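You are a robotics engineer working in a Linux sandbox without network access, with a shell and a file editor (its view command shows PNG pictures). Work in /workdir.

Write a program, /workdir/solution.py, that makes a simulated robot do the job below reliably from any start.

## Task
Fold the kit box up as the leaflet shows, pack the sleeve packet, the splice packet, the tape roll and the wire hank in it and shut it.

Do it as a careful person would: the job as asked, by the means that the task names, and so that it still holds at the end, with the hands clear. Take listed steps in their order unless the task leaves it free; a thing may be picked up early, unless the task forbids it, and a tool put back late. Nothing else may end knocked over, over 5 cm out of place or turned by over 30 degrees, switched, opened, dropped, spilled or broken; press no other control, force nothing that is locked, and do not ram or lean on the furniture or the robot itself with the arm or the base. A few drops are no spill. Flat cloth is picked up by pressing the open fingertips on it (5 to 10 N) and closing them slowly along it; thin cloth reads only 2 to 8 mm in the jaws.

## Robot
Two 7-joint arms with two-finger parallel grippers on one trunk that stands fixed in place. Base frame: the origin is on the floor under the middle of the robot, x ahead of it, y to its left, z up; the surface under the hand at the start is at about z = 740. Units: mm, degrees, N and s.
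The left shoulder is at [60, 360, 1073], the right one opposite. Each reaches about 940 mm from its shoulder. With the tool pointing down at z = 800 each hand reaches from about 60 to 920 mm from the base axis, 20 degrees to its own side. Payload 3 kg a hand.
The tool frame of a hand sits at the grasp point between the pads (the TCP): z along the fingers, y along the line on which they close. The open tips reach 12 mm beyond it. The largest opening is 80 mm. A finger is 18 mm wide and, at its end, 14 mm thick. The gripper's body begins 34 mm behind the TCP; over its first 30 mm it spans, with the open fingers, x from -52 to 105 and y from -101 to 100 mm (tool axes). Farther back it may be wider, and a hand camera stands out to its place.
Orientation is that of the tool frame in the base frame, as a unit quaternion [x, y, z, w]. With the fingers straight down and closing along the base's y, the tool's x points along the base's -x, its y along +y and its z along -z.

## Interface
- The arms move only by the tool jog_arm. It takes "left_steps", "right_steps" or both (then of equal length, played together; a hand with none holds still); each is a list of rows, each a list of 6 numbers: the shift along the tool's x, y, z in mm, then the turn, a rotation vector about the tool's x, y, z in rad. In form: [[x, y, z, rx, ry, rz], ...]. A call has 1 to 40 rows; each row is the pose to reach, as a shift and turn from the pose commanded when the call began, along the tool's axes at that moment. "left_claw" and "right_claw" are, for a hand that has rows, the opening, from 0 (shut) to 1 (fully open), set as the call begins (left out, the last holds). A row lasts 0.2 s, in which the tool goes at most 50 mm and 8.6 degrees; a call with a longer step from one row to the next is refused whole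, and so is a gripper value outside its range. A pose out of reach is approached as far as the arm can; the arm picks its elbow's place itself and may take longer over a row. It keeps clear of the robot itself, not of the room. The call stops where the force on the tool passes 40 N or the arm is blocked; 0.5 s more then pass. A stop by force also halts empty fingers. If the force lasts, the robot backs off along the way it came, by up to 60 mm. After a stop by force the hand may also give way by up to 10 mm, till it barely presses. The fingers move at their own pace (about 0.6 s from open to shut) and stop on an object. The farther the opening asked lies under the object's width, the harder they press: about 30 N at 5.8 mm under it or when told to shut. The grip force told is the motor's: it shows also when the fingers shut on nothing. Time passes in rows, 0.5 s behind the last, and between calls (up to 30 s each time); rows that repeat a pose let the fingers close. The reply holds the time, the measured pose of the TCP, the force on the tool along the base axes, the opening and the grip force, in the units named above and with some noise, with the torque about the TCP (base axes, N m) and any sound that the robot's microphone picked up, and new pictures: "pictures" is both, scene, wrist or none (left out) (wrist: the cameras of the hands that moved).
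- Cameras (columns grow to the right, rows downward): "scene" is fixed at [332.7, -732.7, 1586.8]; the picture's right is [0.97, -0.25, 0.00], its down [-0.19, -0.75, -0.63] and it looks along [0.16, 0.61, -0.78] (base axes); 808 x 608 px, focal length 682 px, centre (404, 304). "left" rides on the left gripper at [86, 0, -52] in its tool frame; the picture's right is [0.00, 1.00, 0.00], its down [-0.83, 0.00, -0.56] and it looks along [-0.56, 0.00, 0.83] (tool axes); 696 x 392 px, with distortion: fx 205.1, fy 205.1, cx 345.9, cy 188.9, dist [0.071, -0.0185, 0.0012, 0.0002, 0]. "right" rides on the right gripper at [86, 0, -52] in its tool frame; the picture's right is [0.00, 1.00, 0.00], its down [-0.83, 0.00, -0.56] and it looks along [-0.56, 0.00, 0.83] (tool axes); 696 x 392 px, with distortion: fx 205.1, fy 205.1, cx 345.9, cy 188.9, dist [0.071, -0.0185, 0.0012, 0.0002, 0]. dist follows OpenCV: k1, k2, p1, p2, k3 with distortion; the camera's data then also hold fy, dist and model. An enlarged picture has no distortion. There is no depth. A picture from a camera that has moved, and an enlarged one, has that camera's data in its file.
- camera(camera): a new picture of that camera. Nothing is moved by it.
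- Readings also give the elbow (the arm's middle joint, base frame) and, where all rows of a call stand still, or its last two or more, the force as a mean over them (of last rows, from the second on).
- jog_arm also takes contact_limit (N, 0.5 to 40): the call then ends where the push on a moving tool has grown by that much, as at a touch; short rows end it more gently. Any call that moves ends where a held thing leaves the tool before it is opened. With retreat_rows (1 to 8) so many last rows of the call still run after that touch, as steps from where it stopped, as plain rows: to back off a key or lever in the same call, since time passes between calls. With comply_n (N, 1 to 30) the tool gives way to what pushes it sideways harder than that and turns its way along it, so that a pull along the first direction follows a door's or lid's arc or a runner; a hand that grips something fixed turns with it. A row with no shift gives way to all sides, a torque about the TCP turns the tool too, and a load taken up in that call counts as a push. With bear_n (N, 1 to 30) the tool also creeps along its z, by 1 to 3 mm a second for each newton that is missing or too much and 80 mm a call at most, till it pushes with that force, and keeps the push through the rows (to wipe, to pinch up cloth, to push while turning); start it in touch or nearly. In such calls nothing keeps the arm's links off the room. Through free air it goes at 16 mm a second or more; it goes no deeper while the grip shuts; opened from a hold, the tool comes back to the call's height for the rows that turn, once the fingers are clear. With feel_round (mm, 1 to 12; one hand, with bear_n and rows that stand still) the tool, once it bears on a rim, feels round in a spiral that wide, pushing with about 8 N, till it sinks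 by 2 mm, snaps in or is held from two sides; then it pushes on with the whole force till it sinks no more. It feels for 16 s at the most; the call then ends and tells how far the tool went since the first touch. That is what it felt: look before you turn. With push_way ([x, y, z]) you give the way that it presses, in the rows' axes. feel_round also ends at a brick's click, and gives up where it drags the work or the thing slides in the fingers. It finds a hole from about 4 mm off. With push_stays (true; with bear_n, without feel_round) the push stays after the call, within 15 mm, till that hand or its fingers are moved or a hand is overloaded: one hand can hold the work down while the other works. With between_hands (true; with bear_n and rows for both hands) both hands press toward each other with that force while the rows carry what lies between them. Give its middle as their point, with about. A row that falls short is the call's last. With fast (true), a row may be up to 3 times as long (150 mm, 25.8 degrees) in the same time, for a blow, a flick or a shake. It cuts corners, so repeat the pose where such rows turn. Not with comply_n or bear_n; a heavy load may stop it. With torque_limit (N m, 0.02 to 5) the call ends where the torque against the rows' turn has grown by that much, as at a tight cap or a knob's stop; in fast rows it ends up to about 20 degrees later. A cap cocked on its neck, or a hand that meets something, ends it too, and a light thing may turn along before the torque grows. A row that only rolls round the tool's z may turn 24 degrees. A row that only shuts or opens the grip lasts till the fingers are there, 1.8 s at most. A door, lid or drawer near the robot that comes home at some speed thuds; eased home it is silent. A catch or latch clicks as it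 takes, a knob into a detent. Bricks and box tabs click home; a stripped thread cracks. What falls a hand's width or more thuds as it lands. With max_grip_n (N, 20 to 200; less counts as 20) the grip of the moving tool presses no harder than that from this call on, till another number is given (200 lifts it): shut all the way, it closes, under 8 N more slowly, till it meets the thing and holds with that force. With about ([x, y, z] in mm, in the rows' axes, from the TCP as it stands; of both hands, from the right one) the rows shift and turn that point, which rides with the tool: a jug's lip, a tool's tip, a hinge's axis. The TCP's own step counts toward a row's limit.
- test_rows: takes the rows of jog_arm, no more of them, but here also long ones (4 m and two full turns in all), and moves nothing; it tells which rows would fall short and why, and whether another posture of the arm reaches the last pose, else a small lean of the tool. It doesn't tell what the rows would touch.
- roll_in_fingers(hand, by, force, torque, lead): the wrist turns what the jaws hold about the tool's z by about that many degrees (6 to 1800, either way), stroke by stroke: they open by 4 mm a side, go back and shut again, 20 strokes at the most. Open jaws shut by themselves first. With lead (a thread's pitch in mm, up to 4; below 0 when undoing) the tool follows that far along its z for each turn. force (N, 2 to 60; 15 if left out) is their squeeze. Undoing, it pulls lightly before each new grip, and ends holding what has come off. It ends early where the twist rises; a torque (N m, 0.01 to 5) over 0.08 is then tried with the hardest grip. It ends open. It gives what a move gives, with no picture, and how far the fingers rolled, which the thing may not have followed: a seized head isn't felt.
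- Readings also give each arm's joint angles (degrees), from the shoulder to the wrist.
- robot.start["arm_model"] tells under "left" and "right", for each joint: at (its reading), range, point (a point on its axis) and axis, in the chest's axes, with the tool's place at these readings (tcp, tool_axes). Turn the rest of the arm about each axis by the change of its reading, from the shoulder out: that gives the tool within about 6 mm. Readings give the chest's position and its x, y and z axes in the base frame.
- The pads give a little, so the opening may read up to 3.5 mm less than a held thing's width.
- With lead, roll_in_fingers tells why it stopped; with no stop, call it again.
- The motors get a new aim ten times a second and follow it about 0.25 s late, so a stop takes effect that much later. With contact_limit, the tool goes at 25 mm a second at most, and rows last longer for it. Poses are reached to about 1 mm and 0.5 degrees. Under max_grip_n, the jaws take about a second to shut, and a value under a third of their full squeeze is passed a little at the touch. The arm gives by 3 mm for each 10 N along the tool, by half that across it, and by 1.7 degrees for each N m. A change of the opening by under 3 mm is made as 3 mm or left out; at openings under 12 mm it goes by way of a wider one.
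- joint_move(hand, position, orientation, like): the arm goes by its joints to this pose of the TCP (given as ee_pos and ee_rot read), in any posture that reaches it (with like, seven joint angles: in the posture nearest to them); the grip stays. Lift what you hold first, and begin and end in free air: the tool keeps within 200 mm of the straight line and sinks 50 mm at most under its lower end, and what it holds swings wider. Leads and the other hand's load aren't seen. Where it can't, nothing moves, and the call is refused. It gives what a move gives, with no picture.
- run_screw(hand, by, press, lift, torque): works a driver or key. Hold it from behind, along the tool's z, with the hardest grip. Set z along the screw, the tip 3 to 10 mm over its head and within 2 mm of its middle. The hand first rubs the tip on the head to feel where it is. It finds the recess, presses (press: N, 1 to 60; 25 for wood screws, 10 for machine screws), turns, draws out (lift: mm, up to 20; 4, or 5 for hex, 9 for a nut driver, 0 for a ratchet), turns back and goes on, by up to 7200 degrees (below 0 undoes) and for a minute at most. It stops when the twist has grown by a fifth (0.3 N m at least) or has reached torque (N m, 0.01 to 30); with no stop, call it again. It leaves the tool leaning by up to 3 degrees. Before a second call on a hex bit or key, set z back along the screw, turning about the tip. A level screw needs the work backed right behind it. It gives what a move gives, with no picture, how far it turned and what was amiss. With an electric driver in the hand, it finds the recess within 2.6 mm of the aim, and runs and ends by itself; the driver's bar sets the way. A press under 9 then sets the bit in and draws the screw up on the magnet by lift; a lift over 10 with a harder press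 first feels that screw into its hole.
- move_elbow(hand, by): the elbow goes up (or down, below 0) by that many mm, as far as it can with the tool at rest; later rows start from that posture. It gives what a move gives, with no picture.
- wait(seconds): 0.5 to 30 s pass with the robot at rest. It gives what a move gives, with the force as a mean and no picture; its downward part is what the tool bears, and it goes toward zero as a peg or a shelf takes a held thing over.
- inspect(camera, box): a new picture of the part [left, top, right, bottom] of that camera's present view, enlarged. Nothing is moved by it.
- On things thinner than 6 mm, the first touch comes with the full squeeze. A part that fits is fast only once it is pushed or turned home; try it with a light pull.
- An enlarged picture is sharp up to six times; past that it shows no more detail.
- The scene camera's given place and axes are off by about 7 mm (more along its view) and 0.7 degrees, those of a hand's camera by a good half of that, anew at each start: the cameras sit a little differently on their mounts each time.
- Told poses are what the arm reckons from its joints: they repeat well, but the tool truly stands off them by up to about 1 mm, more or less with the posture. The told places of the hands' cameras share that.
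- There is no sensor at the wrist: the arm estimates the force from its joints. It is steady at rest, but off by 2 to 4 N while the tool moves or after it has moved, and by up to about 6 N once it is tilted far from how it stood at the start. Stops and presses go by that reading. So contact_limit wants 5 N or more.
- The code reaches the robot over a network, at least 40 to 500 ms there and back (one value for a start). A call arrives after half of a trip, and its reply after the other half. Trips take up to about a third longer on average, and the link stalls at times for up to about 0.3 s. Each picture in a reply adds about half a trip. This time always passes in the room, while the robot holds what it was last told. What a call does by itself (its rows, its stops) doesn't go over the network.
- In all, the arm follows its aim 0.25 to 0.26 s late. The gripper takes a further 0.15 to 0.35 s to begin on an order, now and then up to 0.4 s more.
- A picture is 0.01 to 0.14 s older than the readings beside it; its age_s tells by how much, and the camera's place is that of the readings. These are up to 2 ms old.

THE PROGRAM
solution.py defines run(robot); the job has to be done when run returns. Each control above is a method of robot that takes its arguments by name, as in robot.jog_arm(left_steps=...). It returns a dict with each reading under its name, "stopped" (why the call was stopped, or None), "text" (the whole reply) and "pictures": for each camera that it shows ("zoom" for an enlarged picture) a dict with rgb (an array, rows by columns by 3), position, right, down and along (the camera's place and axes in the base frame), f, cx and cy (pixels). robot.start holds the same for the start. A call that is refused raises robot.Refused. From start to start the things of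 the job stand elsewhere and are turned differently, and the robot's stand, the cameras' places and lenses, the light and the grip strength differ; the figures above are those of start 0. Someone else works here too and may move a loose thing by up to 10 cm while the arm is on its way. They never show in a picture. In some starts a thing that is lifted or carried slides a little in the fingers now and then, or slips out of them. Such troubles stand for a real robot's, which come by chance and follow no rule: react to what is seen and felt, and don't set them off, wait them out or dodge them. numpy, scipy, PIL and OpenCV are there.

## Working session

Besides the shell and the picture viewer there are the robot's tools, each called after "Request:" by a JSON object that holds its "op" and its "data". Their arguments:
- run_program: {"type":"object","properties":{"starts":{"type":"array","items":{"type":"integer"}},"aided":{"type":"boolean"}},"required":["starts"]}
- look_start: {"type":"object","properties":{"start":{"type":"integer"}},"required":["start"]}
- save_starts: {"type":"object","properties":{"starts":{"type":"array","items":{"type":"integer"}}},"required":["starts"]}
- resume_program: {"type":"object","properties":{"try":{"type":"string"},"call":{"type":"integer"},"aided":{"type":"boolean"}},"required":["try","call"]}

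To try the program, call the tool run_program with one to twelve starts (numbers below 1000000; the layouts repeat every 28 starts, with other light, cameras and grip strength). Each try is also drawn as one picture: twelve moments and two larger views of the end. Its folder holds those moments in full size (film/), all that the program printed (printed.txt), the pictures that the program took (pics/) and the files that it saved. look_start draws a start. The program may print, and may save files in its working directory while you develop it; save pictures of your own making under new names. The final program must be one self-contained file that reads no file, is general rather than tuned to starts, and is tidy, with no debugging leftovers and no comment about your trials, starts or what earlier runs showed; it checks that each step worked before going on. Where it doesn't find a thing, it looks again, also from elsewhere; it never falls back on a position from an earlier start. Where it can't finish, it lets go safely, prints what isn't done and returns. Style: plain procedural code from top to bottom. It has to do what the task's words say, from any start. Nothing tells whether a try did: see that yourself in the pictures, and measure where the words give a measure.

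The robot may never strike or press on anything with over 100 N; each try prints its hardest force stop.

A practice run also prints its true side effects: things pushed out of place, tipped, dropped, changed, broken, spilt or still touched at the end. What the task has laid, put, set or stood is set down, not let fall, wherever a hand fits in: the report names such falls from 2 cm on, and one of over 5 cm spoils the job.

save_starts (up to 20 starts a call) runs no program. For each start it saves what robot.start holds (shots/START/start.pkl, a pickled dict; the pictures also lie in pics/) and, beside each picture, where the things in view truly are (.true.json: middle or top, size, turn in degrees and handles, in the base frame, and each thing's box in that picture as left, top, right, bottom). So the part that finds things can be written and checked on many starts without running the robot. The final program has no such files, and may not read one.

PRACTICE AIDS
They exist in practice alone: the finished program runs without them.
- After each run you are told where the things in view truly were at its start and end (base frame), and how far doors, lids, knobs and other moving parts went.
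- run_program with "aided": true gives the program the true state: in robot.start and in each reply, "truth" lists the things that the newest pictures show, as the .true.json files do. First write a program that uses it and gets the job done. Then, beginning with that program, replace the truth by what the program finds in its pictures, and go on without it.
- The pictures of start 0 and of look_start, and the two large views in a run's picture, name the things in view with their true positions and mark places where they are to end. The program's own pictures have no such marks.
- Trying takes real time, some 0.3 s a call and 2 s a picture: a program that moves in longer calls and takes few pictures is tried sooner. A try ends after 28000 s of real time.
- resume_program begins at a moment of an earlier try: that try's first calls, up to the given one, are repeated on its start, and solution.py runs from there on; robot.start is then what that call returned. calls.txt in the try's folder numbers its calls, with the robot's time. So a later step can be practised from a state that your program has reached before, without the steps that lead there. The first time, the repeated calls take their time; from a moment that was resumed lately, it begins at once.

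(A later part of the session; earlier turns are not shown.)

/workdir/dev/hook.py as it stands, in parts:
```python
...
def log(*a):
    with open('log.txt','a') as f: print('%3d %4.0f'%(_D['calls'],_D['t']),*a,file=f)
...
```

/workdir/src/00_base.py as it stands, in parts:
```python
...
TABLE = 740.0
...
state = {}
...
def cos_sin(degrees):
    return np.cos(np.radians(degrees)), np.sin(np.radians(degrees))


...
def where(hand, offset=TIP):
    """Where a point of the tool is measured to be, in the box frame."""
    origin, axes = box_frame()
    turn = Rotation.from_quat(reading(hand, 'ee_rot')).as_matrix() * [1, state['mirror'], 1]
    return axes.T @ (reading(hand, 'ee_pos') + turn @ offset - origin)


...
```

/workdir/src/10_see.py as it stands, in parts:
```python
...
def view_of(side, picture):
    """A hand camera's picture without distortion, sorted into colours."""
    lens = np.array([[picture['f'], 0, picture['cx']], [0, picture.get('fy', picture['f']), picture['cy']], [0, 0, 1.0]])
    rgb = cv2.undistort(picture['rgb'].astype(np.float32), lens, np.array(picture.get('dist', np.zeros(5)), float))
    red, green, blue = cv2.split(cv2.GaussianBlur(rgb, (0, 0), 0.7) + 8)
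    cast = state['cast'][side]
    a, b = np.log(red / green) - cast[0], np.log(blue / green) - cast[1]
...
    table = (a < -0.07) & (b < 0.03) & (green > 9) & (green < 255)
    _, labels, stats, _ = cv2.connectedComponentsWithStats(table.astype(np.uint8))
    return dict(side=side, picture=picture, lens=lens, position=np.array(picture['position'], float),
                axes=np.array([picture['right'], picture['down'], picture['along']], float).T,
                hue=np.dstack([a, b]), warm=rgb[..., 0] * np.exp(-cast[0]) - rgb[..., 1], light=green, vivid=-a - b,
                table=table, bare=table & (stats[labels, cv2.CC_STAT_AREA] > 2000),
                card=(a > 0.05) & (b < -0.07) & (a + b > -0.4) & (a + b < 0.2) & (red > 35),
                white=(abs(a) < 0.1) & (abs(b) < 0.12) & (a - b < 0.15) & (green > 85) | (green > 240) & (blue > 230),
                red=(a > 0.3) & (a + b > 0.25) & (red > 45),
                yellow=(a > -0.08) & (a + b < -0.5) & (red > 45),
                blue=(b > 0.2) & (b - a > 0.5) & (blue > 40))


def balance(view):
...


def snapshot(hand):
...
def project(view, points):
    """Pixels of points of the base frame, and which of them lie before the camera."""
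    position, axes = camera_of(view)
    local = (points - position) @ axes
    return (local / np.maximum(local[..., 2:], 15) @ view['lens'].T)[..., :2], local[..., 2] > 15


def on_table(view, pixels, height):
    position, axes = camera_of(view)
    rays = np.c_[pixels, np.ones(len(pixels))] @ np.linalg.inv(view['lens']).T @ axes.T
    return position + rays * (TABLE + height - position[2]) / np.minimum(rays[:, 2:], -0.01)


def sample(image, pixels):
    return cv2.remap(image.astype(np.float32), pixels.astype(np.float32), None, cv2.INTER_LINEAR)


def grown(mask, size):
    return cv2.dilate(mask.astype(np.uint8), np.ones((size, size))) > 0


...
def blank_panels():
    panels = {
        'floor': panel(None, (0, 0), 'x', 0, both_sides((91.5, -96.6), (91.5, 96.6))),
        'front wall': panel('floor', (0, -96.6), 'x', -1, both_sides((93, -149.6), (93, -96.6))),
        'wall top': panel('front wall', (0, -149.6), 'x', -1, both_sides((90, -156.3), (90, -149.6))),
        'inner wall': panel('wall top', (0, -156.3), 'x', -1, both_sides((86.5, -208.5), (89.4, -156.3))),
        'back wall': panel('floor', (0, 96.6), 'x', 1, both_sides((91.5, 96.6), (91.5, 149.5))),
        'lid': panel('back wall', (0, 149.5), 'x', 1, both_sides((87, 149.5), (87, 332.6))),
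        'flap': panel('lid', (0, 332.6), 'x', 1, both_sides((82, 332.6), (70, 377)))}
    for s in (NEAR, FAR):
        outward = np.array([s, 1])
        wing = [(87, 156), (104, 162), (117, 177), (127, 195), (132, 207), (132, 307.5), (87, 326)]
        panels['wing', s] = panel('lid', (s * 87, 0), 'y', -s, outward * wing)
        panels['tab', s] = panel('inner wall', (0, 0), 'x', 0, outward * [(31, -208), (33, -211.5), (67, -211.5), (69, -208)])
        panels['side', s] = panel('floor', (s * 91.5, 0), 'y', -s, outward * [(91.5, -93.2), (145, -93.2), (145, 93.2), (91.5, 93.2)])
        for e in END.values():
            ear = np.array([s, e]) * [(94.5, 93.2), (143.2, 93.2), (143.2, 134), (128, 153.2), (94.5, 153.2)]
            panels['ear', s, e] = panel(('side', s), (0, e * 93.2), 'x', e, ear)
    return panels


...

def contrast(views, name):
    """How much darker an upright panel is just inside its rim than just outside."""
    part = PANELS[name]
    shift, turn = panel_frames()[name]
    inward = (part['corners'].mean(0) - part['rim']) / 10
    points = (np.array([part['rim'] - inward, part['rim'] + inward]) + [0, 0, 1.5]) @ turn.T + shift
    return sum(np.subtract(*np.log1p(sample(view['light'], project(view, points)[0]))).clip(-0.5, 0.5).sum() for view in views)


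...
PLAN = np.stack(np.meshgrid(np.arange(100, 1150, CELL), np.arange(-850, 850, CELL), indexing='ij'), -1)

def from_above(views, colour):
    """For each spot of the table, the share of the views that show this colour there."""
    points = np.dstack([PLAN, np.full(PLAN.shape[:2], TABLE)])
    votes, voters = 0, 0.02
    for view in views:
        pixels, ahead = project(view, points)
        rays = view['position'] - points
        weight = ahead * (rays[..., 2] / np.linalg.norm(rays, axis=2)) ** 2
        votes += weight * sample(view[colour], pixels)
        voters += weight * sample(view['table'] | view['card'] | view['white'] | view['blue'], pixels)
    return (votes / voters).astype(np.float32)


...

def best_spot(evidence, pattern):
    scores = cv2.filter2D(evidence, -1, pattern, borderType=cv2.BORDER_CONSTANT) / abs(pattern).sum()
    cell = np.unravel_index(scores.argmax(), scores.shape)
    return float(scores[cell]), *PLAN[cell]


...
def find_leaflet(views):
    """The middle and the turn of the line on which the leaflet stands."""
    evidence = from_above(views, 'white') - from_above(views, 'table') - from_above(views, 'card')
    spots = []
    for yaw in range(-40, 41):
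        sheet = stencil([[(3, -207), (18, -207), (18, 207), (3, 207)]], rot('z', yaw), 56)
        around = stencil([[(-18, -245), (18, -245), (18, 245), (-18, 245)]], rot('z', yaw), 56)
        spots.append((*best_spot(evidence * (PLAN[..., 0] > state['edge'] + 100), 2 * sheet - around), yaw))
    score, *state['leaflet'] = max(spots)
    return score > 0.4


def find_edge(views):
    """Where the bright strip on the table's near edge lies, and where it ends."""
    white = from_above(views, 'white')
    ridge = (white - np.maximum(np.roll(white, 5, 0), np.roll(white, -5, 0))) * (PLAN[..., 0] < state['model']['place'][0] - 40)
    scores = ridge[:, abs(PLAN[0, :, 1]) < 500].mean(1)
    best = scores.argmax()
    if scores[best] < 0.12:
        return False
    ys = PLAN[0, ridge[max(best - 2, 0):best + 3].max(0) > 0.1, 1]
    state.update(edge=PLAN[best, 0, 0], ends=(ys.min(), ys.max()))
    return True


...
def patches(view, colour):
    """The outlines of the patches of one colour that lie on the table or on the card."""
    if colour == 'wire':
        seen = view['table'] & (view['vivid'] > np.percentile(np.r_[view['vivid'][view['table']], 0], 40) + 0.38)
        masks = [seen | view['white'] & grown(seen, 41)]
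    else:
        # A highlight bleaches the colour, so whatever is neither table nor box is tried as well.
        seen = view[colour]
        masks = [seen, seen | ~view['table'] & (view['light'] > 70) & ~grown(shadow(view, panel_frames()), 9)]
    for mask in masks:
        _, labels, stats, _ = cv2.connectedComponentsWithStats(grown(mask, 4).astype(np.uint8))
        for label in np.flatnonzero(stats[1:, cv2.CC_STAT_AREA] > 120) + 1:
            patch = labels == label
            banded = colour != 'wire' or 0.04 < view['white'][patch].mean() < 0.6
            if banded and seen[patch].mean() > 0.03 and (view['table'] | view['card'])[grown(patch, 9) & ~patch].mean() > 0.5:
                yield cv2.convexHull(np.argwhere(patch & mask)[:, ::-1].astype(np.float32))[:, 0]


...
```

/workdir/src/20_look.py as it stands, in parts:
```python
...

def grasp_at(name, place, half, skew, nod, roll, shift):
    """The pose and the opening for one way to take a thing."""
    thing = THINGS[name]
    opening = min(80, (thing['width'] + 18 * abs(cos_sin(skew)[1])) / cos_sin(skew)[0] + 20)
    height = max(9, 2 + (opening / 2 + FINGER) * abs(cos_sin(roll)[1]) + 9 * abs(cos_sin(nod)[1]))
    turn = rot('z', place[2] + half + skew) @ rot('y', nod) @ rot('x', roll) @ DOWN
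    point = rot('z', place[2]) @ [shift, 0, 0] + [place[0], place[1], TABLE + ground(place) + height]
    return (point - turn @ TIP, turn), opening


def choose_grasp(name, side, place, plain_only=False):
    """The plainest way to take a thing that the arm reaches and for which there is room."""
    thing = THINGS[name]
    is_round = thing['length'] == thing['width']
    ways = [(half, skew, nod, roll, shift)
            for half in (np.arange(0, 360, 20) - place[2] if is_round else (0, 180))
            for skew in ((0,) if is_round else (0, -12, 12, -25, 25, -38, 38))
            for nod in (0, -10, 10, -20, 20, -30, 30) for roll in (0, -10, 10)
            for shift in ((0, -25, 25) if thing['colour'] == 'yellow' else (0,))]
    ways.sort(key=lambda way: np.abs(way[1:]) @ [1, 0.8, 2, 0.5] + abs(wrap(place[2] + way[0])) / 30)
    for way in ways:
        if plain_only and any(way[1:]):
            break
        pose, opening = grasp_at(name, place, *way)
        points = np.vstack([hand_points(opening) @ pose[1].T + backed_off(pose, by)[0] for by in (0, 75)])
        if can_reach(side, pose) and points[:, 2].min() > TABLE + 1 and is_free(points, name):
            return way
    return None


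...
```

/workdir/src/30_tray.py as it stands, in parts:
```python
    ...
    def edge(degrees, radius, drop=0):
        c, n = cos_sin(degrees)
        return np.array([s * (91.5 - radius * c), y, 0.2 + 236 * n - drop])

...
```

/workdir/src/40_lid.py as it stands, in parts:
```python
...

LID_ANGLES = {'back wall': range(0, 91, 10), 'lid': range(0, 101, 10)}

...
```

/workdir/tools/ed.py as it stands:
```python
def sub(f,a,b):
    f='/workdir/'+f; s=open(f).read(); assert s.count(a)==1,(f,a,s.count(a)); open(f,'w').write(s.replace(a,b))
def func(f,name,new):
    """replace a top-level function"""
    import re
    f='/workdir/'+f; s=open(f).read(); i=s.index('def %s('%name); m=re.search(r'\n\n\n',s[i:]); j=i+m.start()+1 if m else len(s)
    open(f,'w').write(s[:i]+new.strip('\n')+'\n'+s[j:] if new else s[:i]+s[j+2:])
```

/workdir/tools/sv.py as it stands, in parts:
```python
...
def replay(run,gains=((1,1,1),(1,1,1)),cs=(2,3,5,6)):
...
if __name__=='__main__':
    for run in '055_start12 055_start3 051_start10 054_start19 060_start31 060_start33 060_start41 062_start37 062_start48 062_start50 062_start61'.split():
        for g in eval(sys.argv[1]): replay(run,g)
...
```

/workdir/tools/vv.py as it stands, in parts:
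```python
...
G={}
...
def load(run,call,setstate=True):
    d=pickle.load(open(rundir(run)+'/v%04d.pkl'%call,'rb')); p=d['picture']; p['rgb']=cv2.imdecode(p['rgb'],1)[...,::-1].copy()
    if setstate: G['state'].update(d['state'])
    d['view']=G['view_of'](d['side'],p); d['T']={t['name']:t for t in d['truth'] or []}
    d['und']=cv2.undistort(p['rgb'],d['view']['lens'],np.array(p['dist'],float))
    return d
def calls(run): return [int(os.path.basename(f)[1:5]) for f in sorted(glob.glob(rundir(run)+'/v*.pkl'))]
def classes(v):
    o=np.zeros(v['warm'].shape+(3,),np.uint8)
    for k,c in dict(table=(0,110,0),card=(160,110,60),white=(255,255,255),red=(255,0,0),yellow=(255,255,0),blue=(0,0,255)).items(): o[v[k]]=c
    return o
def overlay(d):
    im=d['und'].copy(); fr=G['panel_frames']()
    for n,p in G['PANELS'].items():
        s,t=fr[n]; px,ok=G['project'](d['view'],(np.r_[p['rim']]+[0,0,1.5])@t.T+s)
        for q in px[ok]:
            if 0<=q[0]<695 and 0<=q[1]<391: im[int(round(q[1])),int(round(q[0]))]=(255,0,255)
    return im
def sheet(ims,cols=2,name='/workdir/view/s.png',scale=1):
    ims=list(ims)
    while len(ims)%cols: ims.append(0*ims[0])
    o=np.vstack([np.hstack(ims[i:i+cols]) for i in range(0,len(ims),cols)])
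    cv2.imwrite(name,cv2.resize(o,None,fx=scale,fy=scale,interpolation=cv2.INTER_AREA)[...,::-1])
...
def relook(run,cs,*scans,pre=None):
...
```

View /workdir/view/s.png

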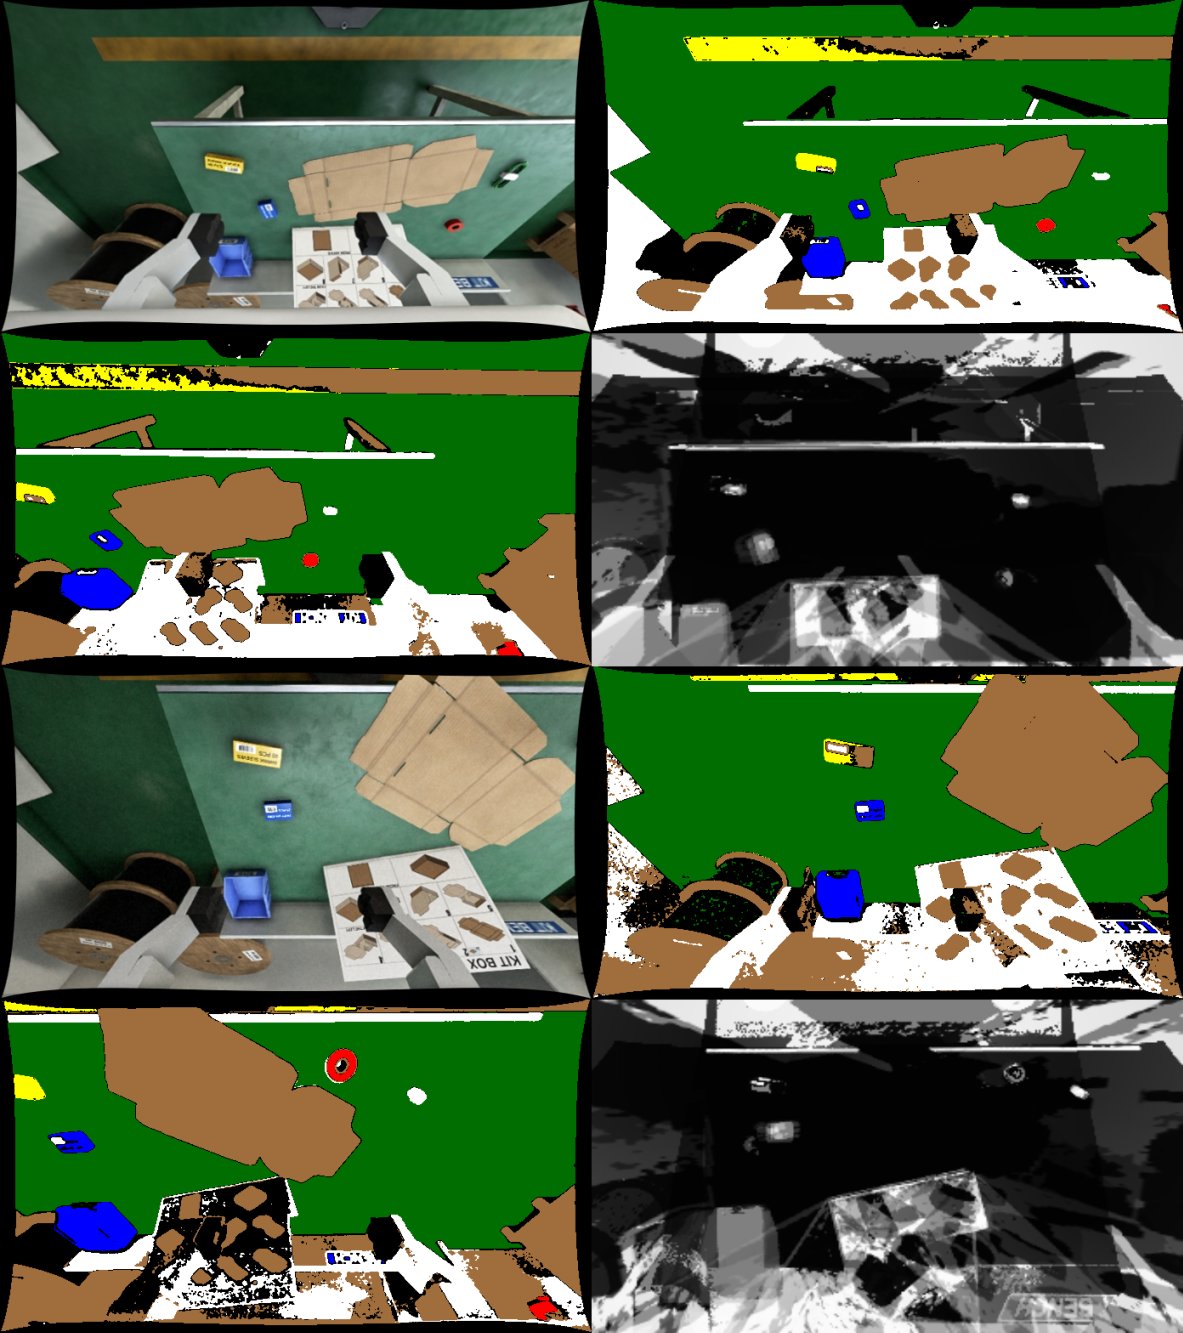

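```bash
cd /workdir/tools && cat > e.py <<'E'
from ed import *
func('src/10_see.py','balance','''
def balance(view):
    """Learn a camera's colour cast from the card, which is the warmest large thing before the robot."""
    pixels, _ = project(view, np.array([[(x, y, TABLE) for x in range(380, 760, 10) for y in range(-350, 350, 10)]]))
    hues = sample(view['hue'], pixels)[sample(view['light'], pixels) > 20]
    warmth = hues @ [1, -1]
    a, b = np.median(hues[warmth >= np.percentile(warmth, 80)], 0)
    blue = (b + 0.24) / 2
    state['cast'][view['side']] += [a + 0.7 * (b - blue), blue]
''')
sub('src/10_see.py',"""    glaring = red > 252
""","""    # Bright card drives the red channel to its limit; what is cut off there is told by the blue.
    a = np.where(red > 252, np.maximum(a, np.clip(-0.7 * b, 0, 0.2)), a)
""")
sub('src/10_see.py',"((a > 0.05) | glaring) &","(a > 0.05) &")
E
python e.py; cat > c2.py <<'E'
from sv import *
for run in '055_start12 055_start3 051_start10 054_start19 060_start31 060_start33 060_start41 062_start37 062_start48 062_start50 062_start61'.split():
  for g in [((1,1,1),)*2,((.8,1,1),(1.12,1,.9))]:
    D=replay(run,g); V=[G['view_of'](d['side'],d['picture']) for d in D]; fa=G['from_above']; S=G['state']
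    if g[0][0]==1: Y=S['leaflet'][2]
    ev=fa(V,'white')-fa(V,'table')-fa(V,'card'); G['find_edge'](V); o=[]
    for yaw in (Y,0):
        rot=G['rot']; sheet_=G['stencil']([[(3,-207),(18,-207),(18,207),(3,207)]],rot('z',yaw),56); ar=G['stencil']([[(-18,-245),(18,-245),(18,245),(-18,245)]],rot('z',yaw),56); p=2*sheet_-ar
        sc=cv2.filter2D(ev,-1,p,borderType=cv2.BORDER_CONSTANT)/abs(p).sum(); x=G['PLAN'][:,0,0]-S['edge']; m=sc.max(1)*((x>100)&(x<550) if not o else x>550); o.append(round(float(m.max()),2))
    print('    ',o)
E
python c2.py | sed 's/((.*)) //'| cut -c1-135 | paste - - | tr -d "'" | tr -s ' '; rm c2.py
```

```text
055_start12 ok [-0.01 0.02] [-0.03 0.03] [1. 2. 0.] 255.0 [675. 115. -7.] {tap: 4, spl: 4, sle: 1, wir: 3}	 [0.78, 0.4]
055_start12 ok [-0.22 0.02] [ 0.04 -0.02] [1. 2. 0.] 255.0 [675. 120. -7.] {tap: 4, spl: 4, sle: 1, wir: 3}	 [0.7, 0.51]
055_start3 ok [-0.01 0.02] [0. 0.02] [-2. 3. 0.] 405.0 [ 865. -160. 5.] {tap: 6, spl: 8, sle: 7, wir: 6}	 [0.78, 0.62]
055_start3 ok [-0.23 0.02] [ 0.07 -0.03] [-2. 3. 0.] 405.0 [1100. 370. 0.] {tap: 6, spl: 8, sle: 8, wir: 6}	 [0.45, 0.63]
051_start10 ok [ 0.01 -0.02] [ 0. -0.02] [-3. -5. 0.] 400.0 [800. -40. 0.] {tap: 9, spl: 9, sle: 9, wir: 11}	 [0.68, 0.51]
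051_start10 ok [-0.21 -0.02] [ 0.07 -0.07] [-1. -5. 1.] 400.0 [795. -30. 0.] {tap: 9, spl: 9, sle: 10, wir: 11}	 [0.46, 0.41]
054_start19 ok [ 0.04 -0.05] [ 0.03 -0.05] [ 4. -3. -0.] 400.0 [850. -55. 9.] {tap: 1, spl: 5, sle: 8, wir: 0}	 [0.81, 0.66]
054_start19 ok [-0.17 -0.05] [ 0.1 -0.1] [ 4. -3. -0.] 400.0 [1085. 405. 0.] {tap: 1, spl: 5, sle: 8, wir: 0}	 [0.62, 0.63]
060_start31 ok [-0.01 0.01] [-0.01 0.01] [ 3. 10. 0.] 400.0 [ 855. -165. 4.] {tap: 5, spl: 5, sle: 5, wir: 5}	 [0.7, 0.56]
060_start31 ok [-0.23 0.01] [ 0.06 -0.04] [ 3. 10. 0.] 400.0 [1145. -40. 0.] {tap: 4, spl: 5, sle: 6, wir: 5}	 [0.39, 0.42]
060_start33 ok [-0.01 -0.02] [ 0. -0.03] [-1. -1. -0.] 410.0 [775. -95. -8.] {tap: 1, spl: 3, sle: 3, wir: 6}	 [0.83, 0.61]
060_start33 ok [-0.23 -0.02] [ 0.07 -0.08] [-1. -1. -0.] 405.0 [775. -95. -8.] {tap: 1, spl: 3, sle: 3, wir: 4}	 [0.68, 0.61]
060_start41 ok [-0.02 0. ] [-0.03 0.01] [-1. -2. 0.] 255.0 [675. 30. 13.] {tap: 4, spl: 4, sle: 2, wir: 2}	 [0.74, 0.54]
060_start41 AGAIN [-0.23 0. ] [ 0.04 -0.04] [-1. -2. 0.] 255.0 [670. 40. 12.] {tap: 3, spl: 5, sle: 2}	 [0.59, 0.58]
062_start37 ok [ 0.01 -0.01] [ 0. -0.] [ 0. -4. 0.] 355.0 [ 795. -100. -5.] {tap: 4, spl: 8, sle: 4, wir: 2}	 [0.78, 0.51]
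062_start37 ok [-0.2 -0.01] [ 0.07 -0.05] [ 0. -4. 0.] 355.0 [795. -95. -5.] {tap: 4, spl: 6, sle: 4, wir: 2}	 [0.58, 0.55]
062_start48 ok [-0. 0.01] [-0.02 0.01] [4. 8. 0.] 450.0 [870. -65. 2.] {tap: 4, spl: 6, sle: 8, wir: 6}	 [0.66, 0.45]
062_start48 ok [-0.22 0.01] [ 0.05 -0.04] [4. 8. 0.] 450.0 [860. -60. 0.] {tap: 4, spl: 7, sle: 8, wir: 6}	 [0.47, 0.5]
062_start50 AGAIN [-0.04 0.01] [-0.03 0.02] [-3. 0. -1.] 455.0 [880. 5. 9.] {tap: 5, spl: 6, sle: 4}	 [0.78, 0.39]
062_start50 AGAIN [-0.25 0.01] [ 0.04 -0.03] [-3. 0. -1.] 455.0 [880. -5. 9.] {tap: 5, spl: 6, sle: 5}	 [0.56, 0.49]
062_start61 ok [ 0. -0.] [ 0.01 -0.02] [ 1. 3. -0.] 405.0 [ 780. -100. -8.] {tap: 6, spl: 4, sle: 5, wir: 11}	 [0.72, 0.47]
062_start61 ok [-0.39 -0.01] [-0.02 -0.07] [ 2. 5. -0.] 405.0 [ 775. -100. -8.] {tap: 7, spl: 8, sle: 8, wir: 11}	 [0.54, 0.43]
```

```bash
cd /workdir/tools && cat > e.py <<'E'
from ed import *
sub('src/10_see.py',"""    evidence = from_above(views, 'white') - from_above(views, 'table') - from_above(views, 'card')
""","""    evidence = from_above(views, 'white') - from_above(views, 'table') - from_above(views, 'card')
    evidence[(PLAN[..., 0] < state['edge'] + 100) | (PLAN[..., 0] > state['edge'] + 620)] = -1
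""")
sub('src/10_see.py',"evidence * (PLAN[..., 0] > state['edge'] + 100)","evidence")
sub('src/10_see.py',"return score > 0.4","return score > 0.37")
sub('src/10_see.py',"""        seen = view['table'] & (view['vivid'] > np.percentile(np.r_[view['vivid'][view['table']], 0], 40) + 0.38)
        masks = [seen | view['white'] & grown(seen, 41)]
""","""        # The wire is a stronger green than the table and has a white band, unlike the floor and the table's edge.
        inside = on_table(view, np.argwhere(view['light'])[:, ::-1], 0)[:, 0].reshape(view['light'].shape) > state['edge'] + 14
        green = view['table'] & inside
        seen = green & (view['vivid'] > np.percentile(np.r_[view['vivid'][green], 0], 40) + 0.38)
        masks = [seen | view['white'] & inside & grown(seen, 41)]
""")
E
cat > th.py <<'E'
"""how often the things are found in saved views: th.py RUN..."""
from vv import *
import collections
N=collections.Counter(); bad=[]
for run in sys.argv[1:]:
  for r in sorted(glob.glob('/workdir/runs/%s*'%run)):
    r=r[14:]; S=G['state']; cast={'left':np.zeros(2),'right':np.zeros(2)}; cs=calls(r); edge=load(r,cs[-1])['state']['edge']
    for c in cs:
        d=load(r,c); S['cast']=cast; S['edge']=edge; v=G['view_of'](d['side'],d['picture'])
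        if c in(2,3): G['balance'](v); v=G['view_of'](d['side'],d['picture'])
        for n in G['THINGS']:
            t=d['T'].get(n); S['things']={}; f=G['find_thing']([v],n)
            if not t:
                if f: bad.append((r,c,n,'ghost'))
                continue
            dist=np.linalg.norm(v['position']-t['centre']); k='near' if dist<230 else 'far'
            N[n,k,f]+=1
            if f and np.linalg.norm(S['things'][n][:2]-t['centre'][:2])>(4 if k=='near' else 20): bad.append((r,c,n,(S['things'][n][:2]-t['centre'][:2]).round().tolist()))
            if not f and dist<185: bad.append((r,c,n,'miss'))
for n in G['THINGS']: print(n,{k:(N[n,k,True],N[n,k,False]) for k in('near','far')})
print(*bad,sep='\n')
E
python th.py 062 060; python e.py; time python th.py 062 060
```

```text
tape roll {'near': (9, 0), 'far': (179, 229)}
splice packet {'near': (8, 0), 'far': (161, 252)}
sleeve packet {'near': (10, 2), 'far': (141, 268)}
wire hank {'near': (11, 5), 'far': (50, 306)}
('062_start37', 8, 'wire hank', 'miss')
('062_start37', 36, 'wire hank', [-8.0, -1.0])
('062_start37', 38, 'wire hank', [-8.0, -2.0])
('062_start48', 5, 'sleeve packet', [-18.0, 11.0])
('062_start48', 8, 'wire hank', [-6.0, -6.0])
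('062_start48', 10, 'wire hank', [-7.0, -8.0])
('062_start50', 60, 'sleeve packet', [10.0, -18.0])
('062_start50', 372, 'wire hank', [-64.0, 28.0])
('060_start31', 2, 'sleeve packet', [-0.0, -25.0])
('060_start31', 6, 'tape roll', [-1.0, -22.0])
('060_start31', 8, 'sleeve packet', [1.0, -5.0])
('060_start31', 10, 'sleeve packet', [2.0, -4.0])
('060_start31', 56, 'sleeve packet', [-2.0, -26.0])
('060_start41', 20, 'splice packet', [-3.0, -3.0])
('060_start41', 20, 'sleeve packet', [-4.0, -3.0])
('060_start41', 34, 'sleeve packet', [2.0, 5.0])
('060_start41', 36, 'sleeve packet', [3.0, 4.0])
tape roll {'near': (9, 0), 'far': (179, 229)}
splice packet {'near': (8, 0), 'far': (161, 252)}
sleeve packet {'near': (10, 2), 'far': (141, 268)}
wire hank {'near': (11, 5), 'far': (53, 303)}
('062_start37', 8, 'wire hank', 'miss')
('062_start37', 36, 'wire hank', [-8.0, -1.0])
('062_start37', 38, 'wire hank', [-9.0, -2.0])
('062_start48', 5, 'sleeve packet', [-18.0, 11.0])
('062_start48', 8, 'wire hank', [-6.0, -6.0])
('062_start48', 10, 'wire hank', [-7.0, -8.0])
('062_start50', 60, 'sleeve packet', [10.0, -18.0])
('060_start31', 2, 'sleeve packet', [-0.0, -25.0])
('060_start31', 6, 'tape roll', [-1.0, -22.0])
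('060_start31', 8, 'sleeve packet', [1.0, -5.0])
('060_start31', 10, 'sleeve packet', [2.0, -4.0])
('060_start31', 56, 'sleeve packet', [-2.0, -26.0])
('060_start41', 20, 'splice packet', [-3.0, -3.0])
('060_start41', 20, 'sleeve packet', [-4.0, -3.0])
('060_start41', 34, 'sleeve packet', [2.0, 5.0])
('060_start41', 36, 'sleeve packet', [3.0, 4.0])
real	0m35.319s
user	1m7.354s
sys	0m1.369s
```

```bash
cd /workdir/tools && cat > e.py <<'E'
from ed import *
f='src/20_look.py'
sub(f,"def grasp_at(name, place, half, skew, nod, roll, shift):","def grasp_at(name, place, half, skew, nod, roll, shift, narrower):")
sub(f,"cos_sin(skew)[0] + 20)","cos_sin(skew)[0] + 34 - narrower)")
sub(f,"ways = [(half, skew, nod, roll, shift)","ways = [(half, skew, nod, roll, shift, narrower)")
sub(f,"else (0,))]\n    ways.sort(key=lambda way: np.abs(way[1:]) @ [1, 0.8, 2, 0.5]","else (0,)) for narrower in (0, 14)]\n    ways.sort(key=lambda way: np.abs(way[1:]) @ [1, 0.8, 2, 0.5, 0.3]")
E
python e.py; python - <<'E'
from vv import *
D=relook('062_start37',(505,506),G['LID_ANGLES'],{'flap':range(90,19,-10)})
print({k:t['now'] for k,t in D[0]['T'].items() if 'now' in t}, D[0]['T']['kit box'])
print({k:v.round(1) for k,v in G['state']['model'].items()})
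V=[d['view'] for d in D]; m=G['state']['model']
free={'place':(20,20,5),'back wall':2.5,'lid':2.5,'flap':2.5}
cover=lambda:np.subtract(*G['overlap'](V))
p0=m['place'].copy()
for reaches in((30,16,8),(8,4,3)):
    G['scan'](G['LID_ANGLES'],cover); G['scan']({'flap':range(90,19,-10)},cover); print([m[k].round(1) for k in free],G['overlap'](V))
    print(G['fit_box'](V,free,reaches),[m[k].round(1) for k in free],G['overlap'](V))
ims=[overlay(d) for d in D]
G['expect']({'place':p0,'back wall':51,'lid':46,'flap':58}); print(G['overlap'](V))
for d in D: d['und']=classes(d['view'])
sheet(ims+[overlay(d) for d in D])
E
```

```text
062_start37 (505, 506) [ 5.351e+02 -8.200e+01  5.000e-01] {'back wall': np.float64(47.5), 'lid': np.float64(49.0), 'flap': np.float64(55.8)} 1.8% left 2
{'kit box lid flap': 58.8, 'kit box lid': 45.8, 'kit box wall top': 91.5, 'kit box right lid wing': 89.2, 'kit box left lid wing': 90.2, 'kit box front wall': 89.5, 'kit box inner wall': 87.7, 'kit box right front ear': 89.6, 'kit box left front ear': 89.6, 'kit box right side': 89.4} {'name': 'kit box', 'centre': [534.0, -80.0, 741.0], 'size': [183.0, 193.0, 3.0], 'yaw': 1.0, 'tilt': 0, 'foot_top_z': [740.0, 743.0]}
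{'place': array([ 5.351e+02, -8.200e+01,  5.000e-01]), 'left': array([-1.2,  3. , -2.1,  0.1, -0.2, -0.3, -0.2]), 'right': array([ 2.1, -0.2,  3.5, -0.1, -0.1, -0.6, -0.1]), 'floor': array([0.]), 'front wall': array([90.]), 'wall top': array([82.]), 'inner wall': array([98.]), 'back wall': array([47.5]), 'lid': array([49.]), 'flap': array([55.8]), ('wing', -1): array([89.6]), ('tab', -1): array([0.]), ('side', -1): array([89.5]), ('ear', -1, -1): array([90.]), ('ear', -1, 1): array([90.]), ('wing', 1): array([89.2]), ('tab', 1): array([0.]), ('side', 1): array([89.5]), ('ear', 1, -1): array([90.]), ('ear', 1, 1): array([88.])}
[array([ 5.351e+02, -8.200e+01,  5.000e-01]), array([50.]), array([50.]), array([50.])] [np.int64(26339), np.int64(911)]
306 [array([ 5.351e+02, -7.780e+01,  5.000e-01]), array([50.9]), array([46.2]), array([57.5])] [np.int64(26656), np.int64(291)]
[array([ 5.351e+02, -7.780e+01,  5.000e-01]), array([50.]), array([50.]), array([50.])] [np.int64(26585), np.int64(610)]
306 [array([ 5.35e+02, -7.74e+01,  5.00e-01]), array([51.3]), array([46.]), array([57.5])] [np.int64(26657), np.int64(314)]
[np.int64(26522), np.int64(619)]
```

View /workdir/view/s.png

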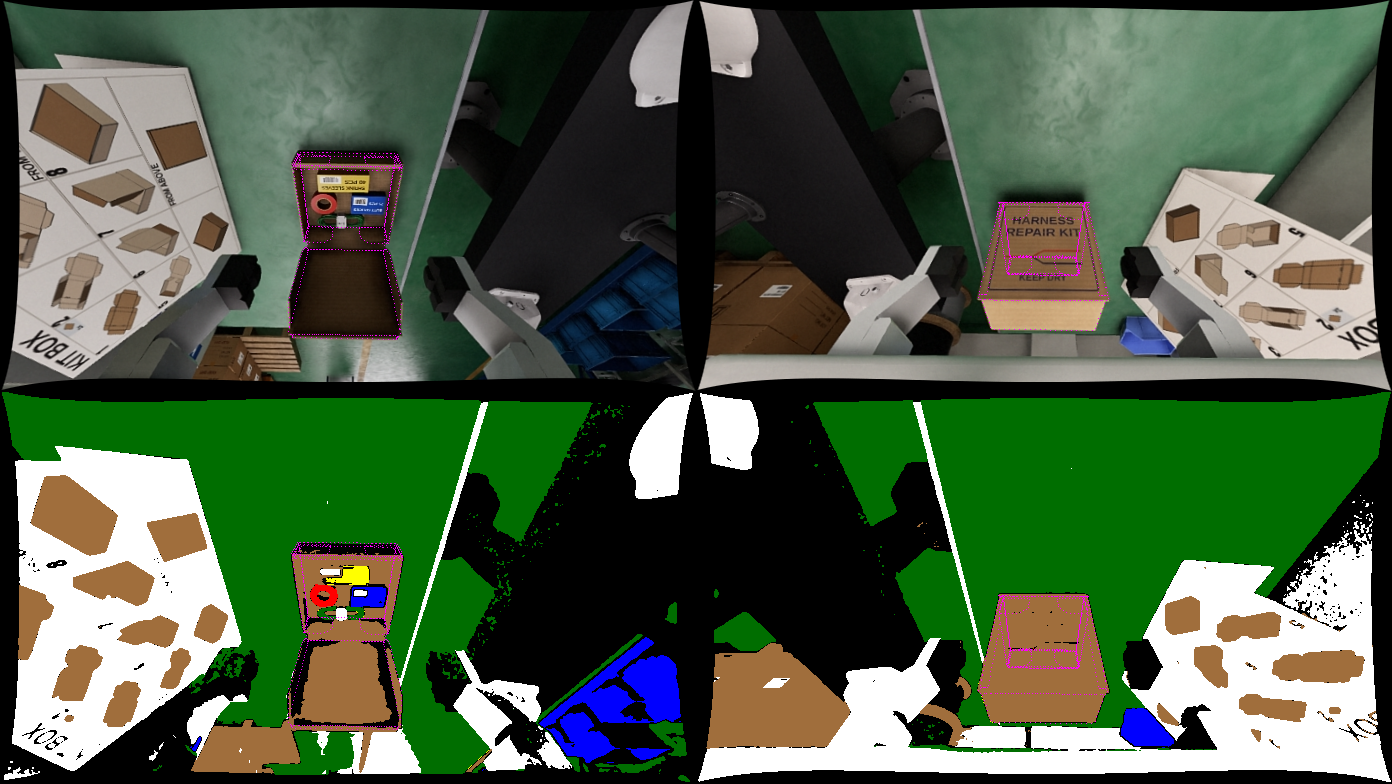

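```bash
cd /workdir/tools && grep -c "bare" ../runs/062_start37/solution.py; python - <<'E'
from vv import *
np.set_printoptions(precision=1,suppress=True)
for cs in((489,490),(505,506),(508,509)):
    D=[load('062_start37',c) for c in cs]
    V=[d['view'] for d in D]; m=G['state']['model']
    free={'place':(20,20,5),'back wall':2.5,'lid':2.5,'flap':2.5}
    cover=lambda:np.subtract(*G['overlap'](V))
    print(cs,[m[k] for k in free],D[0]['T']['kit box']['centre'],[D[0]['T'].get('kit box '+k,{}).get('now') for k in('back wall','lid','lid flap')])
    for reaches in((30,16,8),(8,4,3)):
        G['scan'](G['LID_ANGLES'],cover); G['scan']({'flap':range(90,19,-10)},cover); print('  scan',[m[k] for k in free],G['overlap'](V))
        print('  fit',G['fit_box'](V,free,reaches),[m[k] for k in free],G['overlap'](V))
E
```

```text
3
(489, 490) [array([534.4, -77.5,   0.7]), array([0.5]), array([-0.7]), array([58.7])] [534.0, -79.0, 741.0] [None, -0.9, 58.8]
  scan [array([534.4, -77.5,   0.7]), array([0.]), array([30.]), array([50.])] [np.int64(26279), np.int64(107)]
  fit 295 [array([535.4, -78.9,   0.8]), array([6.6]), array([22.5]), array([42.5])] [np.int64(26607), np.int64(184)]
  scan [array([535.4, -78.9,   0.8]), array([0.]), array([30.]), array([40.])] [np.int64(26324), np.int64(308)]
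  fit 320 [array([535.2, -80.6,   0.7]), array([7.5]), array([22.5]), array([36.])] [np.int64(26666), np.int64(345)]
(505, 506) [array([535.2, -80.6,   0.7]), array([7.5]), array([22.5]), array([36.])] [534.0, -80.0, 741.0] [None, 45.8, 58.8]
  scan [array([535.2, -80.6,   0.7]), array([40.]), array([60.]), array([40.])] [np.int64(26467), np.int64(883)]
  fit 219 [array([535. , -87.1,   0.4]), array([41.7]), array([55.2]), array([47.5])] [np.int64(26538), np.int64(890)]
  scan [array([535. , -87.1,   0.4]), array([40.]), array([60.]), array([40.])] [np.int64(26379), np.int64(1179)]
  fit 242 [array([535.1, -88.1,   0.5]), array([42.1]), array([52.5]), array([47.5])] [np.int64(26605), np.int64(1214)]
(508, 509) [array([535.2, -80.6,   0.7]), array([7.5]), array([22.5]), array([36.])] [534.0, -80.0, 741.0] [None, 45.8, 58.8]
  scan [array([535.2, -80.6,   0.7]), array([40.]), array([60.]), array([40.])] [np.int64(22583), np.int64(776)]
  fit 236 [array([535.3, -85.6,   0.5]), array([42.7]), array([54.9]), array([47.5])] [np.int64(22640), np.int64(765)]
  scan [array([535.3, -85.6,   0.5]), array([40.]), array([60.]), array([40.])] [np.int64(22563), np.int64(903)]
  fit 232 [array([535.4, -87.7,   0.2]), array([41.3]), array([55.9]), array([47.5])] [np.int64(22604), np.int64(839)]
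```

```bash
cd /workdir/tools && cat > rl.py <<'E'
"""all logged looks: yields run, calls, log line, truth angles"""
from vv import *
import re
def looks(runs,pat):
    for run in runs:
        for r in sorted(glob.glob('/workdir/runs/%s*'%run)):
            T={}; cs=calls(r[14:])
            for l in open(r+'/log.txt'):
                T.update({k:int(v) for k,v in re.findall(r'\b([A-Z][a-z]?)=(-?\d+)',l)}); w=l.split()
                if 'look' in w[2:4] and re.search(pat,l):
                    c=int(w[0]); yield r[14:],[x for x in(c-1,c) if x in cs],' '.join(w[3:]),dict(T)
E
python - <<'E'
from rl import *
np.set_printoptions(precision=0,suppress=True,linewidth=200)
for r,cs,l,T in looks(['059','060','062'],'look ear'):
    s,e=int(l[3:5]),int(l[5:7]); name=('ear',s,e); V=[load(r,c)['view'] for c in cs]; G['fit_box'](V,{'place':(20,20,5)},(8,4,3))
    cov=[];con=[]
    for a in range(0,121,10):
        G['expect']({name:a}); cov.append(np.subtract(*G['overlap'](V)))
    for a in range(0,120):
        G['expect']({name:a}); con.append(G['contrast'](V,name))
    con=np.array(con); b=con[20:].argmax()+20; o=con.copy(); o[max(b-8,0):b+9]=-99; o[:20]=-99
    print(r[4:],cs[1],s,e,T.get('LR'[s>0]+'fb'[e>0]),(np.array(cov)-max(cov))[[0,1,2,3,4,6,9]],b,con[b].round(1),'next',o.argmax(),o.max().round(1))
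E
```

```text
(no output)
```

```bash
cd /workdir/tools && grep look ../runs/062_start48/log.txt | cut -c1-120 | sed -n '6,40p'
```

```text
164  269 look  side-1:85 n279 0.3% d[1 2 -0]
180  302 look  ear+1-1:92 n288 0.3% d[0 2 -0]
196  339 look  ear-1-1:96 n286 0.3% d[1 2 -0]
213  375 look  ear+1+1:65 n282 0.3% d[-0 1 -0]
229  409 look  ear-1+1:35 n308 0.3% d[1 1 -0]
242  430 look  ear-1+1:31 n297 0.4% d[1 2 -0]
256  454 look  ear-1+1:31 n285 0.5% d[1 1 -0]
269  474 look  ear-1+1:55 n309 0.4% d[1 1 -0]
321  564 look   front :92 wall t:83 inner :98 side-1:90 side+1:90 n294 0.1% d[1 1 -0]
337  606 look  back w:33 lid:-1 flap:-1 wing-1:1 wing+1:1 n207 0.4% d[-0 -1 -0]
346  631 look  back w:32 lid:-0 flap:-1 wing-1:2 wing+1:56 n208 0.3% d[1 -1 -0]
361  663 look  back w:31 lid:-3 flap:-5 wing-1:57 wing+1:56 n216 0.3% B=31 d[0 -1 -0]
386  710 look      front :91 back w:-0 lid:0 wing+1:56 wing-1:55 flap:57 n419 0.5% d[0 1 -0]
406  748 look  wing+1:87 n290 0.2% d[0 1 -1]
424  781 look  wing-1:88 n287 0.2% d[0 1 -0]
444  819 look  n300 0.3% d[1 2 -0]
462  858 look  n261 0.3% d[1 0 -0]
480  897 look  n269 0.4% d[1 1 -0]
498  935 look  n253 0.4% d[1 0 -0]
516  974 look  n283 0.3% d[1 2 -0]
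535 1017 look   back w:15 lid:13 flap:42 n396 1.5% d[0 3 -0]
551 1062 look   back w:48 lid:48 flap:48 n294 2.6% d[0 1 -0]
580 1127 look   back w:89 lid:89 flap:90 n426 1.8% d[1 1 0]
583 1130 look   back w:89 lid:94 flap:90 n284 1.0% d[1 -0 0]
```

```bash
cd /workdir/tools && python - <<'E'
from rl import *
np.set_printoptions(precision=0,suppress=True,linewidth=200)
for r,cs,l,T in looks(['059','060','062'],'look +ear'):
    s,e=int(l[3:5]),int(l[5:7]); name=('ear',s,e); V=[load(r,c)['view'] for c in cs]; G['fit_box'](V,{'place':(20,20,5)},(8,4,3))
    cov=[];con=[]
    for a in range(0,121,10):
        G['expect']({name:a}); cov.append(np.subtract(*G['overlap'](V)))
    for a in range(0,120):
        G['expect']({name:a}); con.append(G['contrast'](V,name))
    con=np.array(con); b=con[20:].argmax()+20; o=con.copy(); o[max(b-8,0):b+9]=-99; o[:20]=-99
    print(r[9:],cs[1],s,e,T.get('LR'[s>0]+'fb'[e>0]),(np.array(cov)-max(cov))[[0,1,2,3,4,6,9]],b,con[b].round(1),'next',o.argmax(),o.max().round(1))
E
```

```text
31 191 1 -1 87 [-1711 -1187  -744  -416  -211   -95     0] 84 12.9 next 75 9.0
31 207 -1 -1 90 [-1528 -1019  -597  -319  -148  -100     0] 86 13.3 next 77 10.6
31 223 1 1 87 [-1199  -746  -353   -73     0     0     0] 87 17.1 next 96 12.2
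31 240 -1 1 89 [-1154  -686  -298   -38    -1    -2     0] 89 16.0 next 98 13.2
33 161 1 -1 87 [-1716 -1197  -748  -416  -222  -135   -19] 85 7.7 next 119 5.4
33 178 -1 -1 88 [-1630 -1106  -659  -360  -166  -116   -19] 84 7.9 next 114 6.1
33 195 1 1 87 [-1092  -681  -332   -80    -4     0     0] 92 10.7 next 101 8.0
33 212 -1 1 89 [-998 -579 -243  -24   -7   -2    0] 93 10.1 next 102 8.9
41 199 1 -1 87 [-1856 -1304  -814  -463  -223  -123    -4] 85 9.1 next 117 7.2
41 215 -1 -1 89 [-1665 -1121  -673  -361  -177  -125   -20] 85 10.4 next 114 7.8
41 231 1 1 86 [-1129  -701  -325   -71     0     0     0] 87 13.6 next 96 9.7
41 247 -1 1 90 [-1039  -619  -266   -28    -1     0     0] 90 13.0 next 99 10.8
37 202 1 -1 87 [-1919 -1366  -867  -497  -245  -127   -10] 84 12.6 next 75 8.1
37 218 -1 -1 89 [-1716 -1153  -691  -379  -173  -120   -21] 86 14.5 next 77 8.9
37 234 1 1 88 [-1116  -707  -354   -97   -12    -2     0] 87 16.2 next 96 12.9
37 250 -1 1 89 [-997 -580 -248  -30   -1   -6    0] 90 16.6 next 99 13.5
48 180 1 -1 87 [-1762 -1226  -775  -432  -210  -107     0] 84 4.6 next 119 4.2
48 196 -1 -1 90 [-1537 -1018  -602  -326  -157  -118    -7] 115 4.7 next 86 4.4
48 213 1 1 87 [-1116  -680  -311   -49     0    -1    -2] 90 9.3 next 81 7.3
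48 229 -1 1 89 [-1066  -630  -256   -12     0    -5   -10] 95 8.7 next 104 7.4
48 242 -1 1 89 [-1046  -602  -238     0    -9   -12   -15] 94 8.8 next 103 7.6
48 256 -1 1 89 [-1044  -603  -238     0    -8   -13   -13] 94 9.2 next 103 7.7
48 269 -1 1 89 [-1057  -617  -249    -7   -10    -3   -13] 95 8.5 next 104 7.0
50 198 1 -1 87 [-1838 -1280  -804  -437  -215  -119    -8] 84 13.2 next 75 8.3
50 214 -1 -1 89 [-1726 -1191  -729  -416  -210  -131   -18] 85 13.0 next 76 8.9
50 230 1 1 87 [-1206  -774  -396  -111   -10    -8     0] 88 17.0 next 97 12.9
50 247 -1 1 89 [-1066  -637  -278   -37    -1     0     0] 91 17.0 next 100 13.1
```

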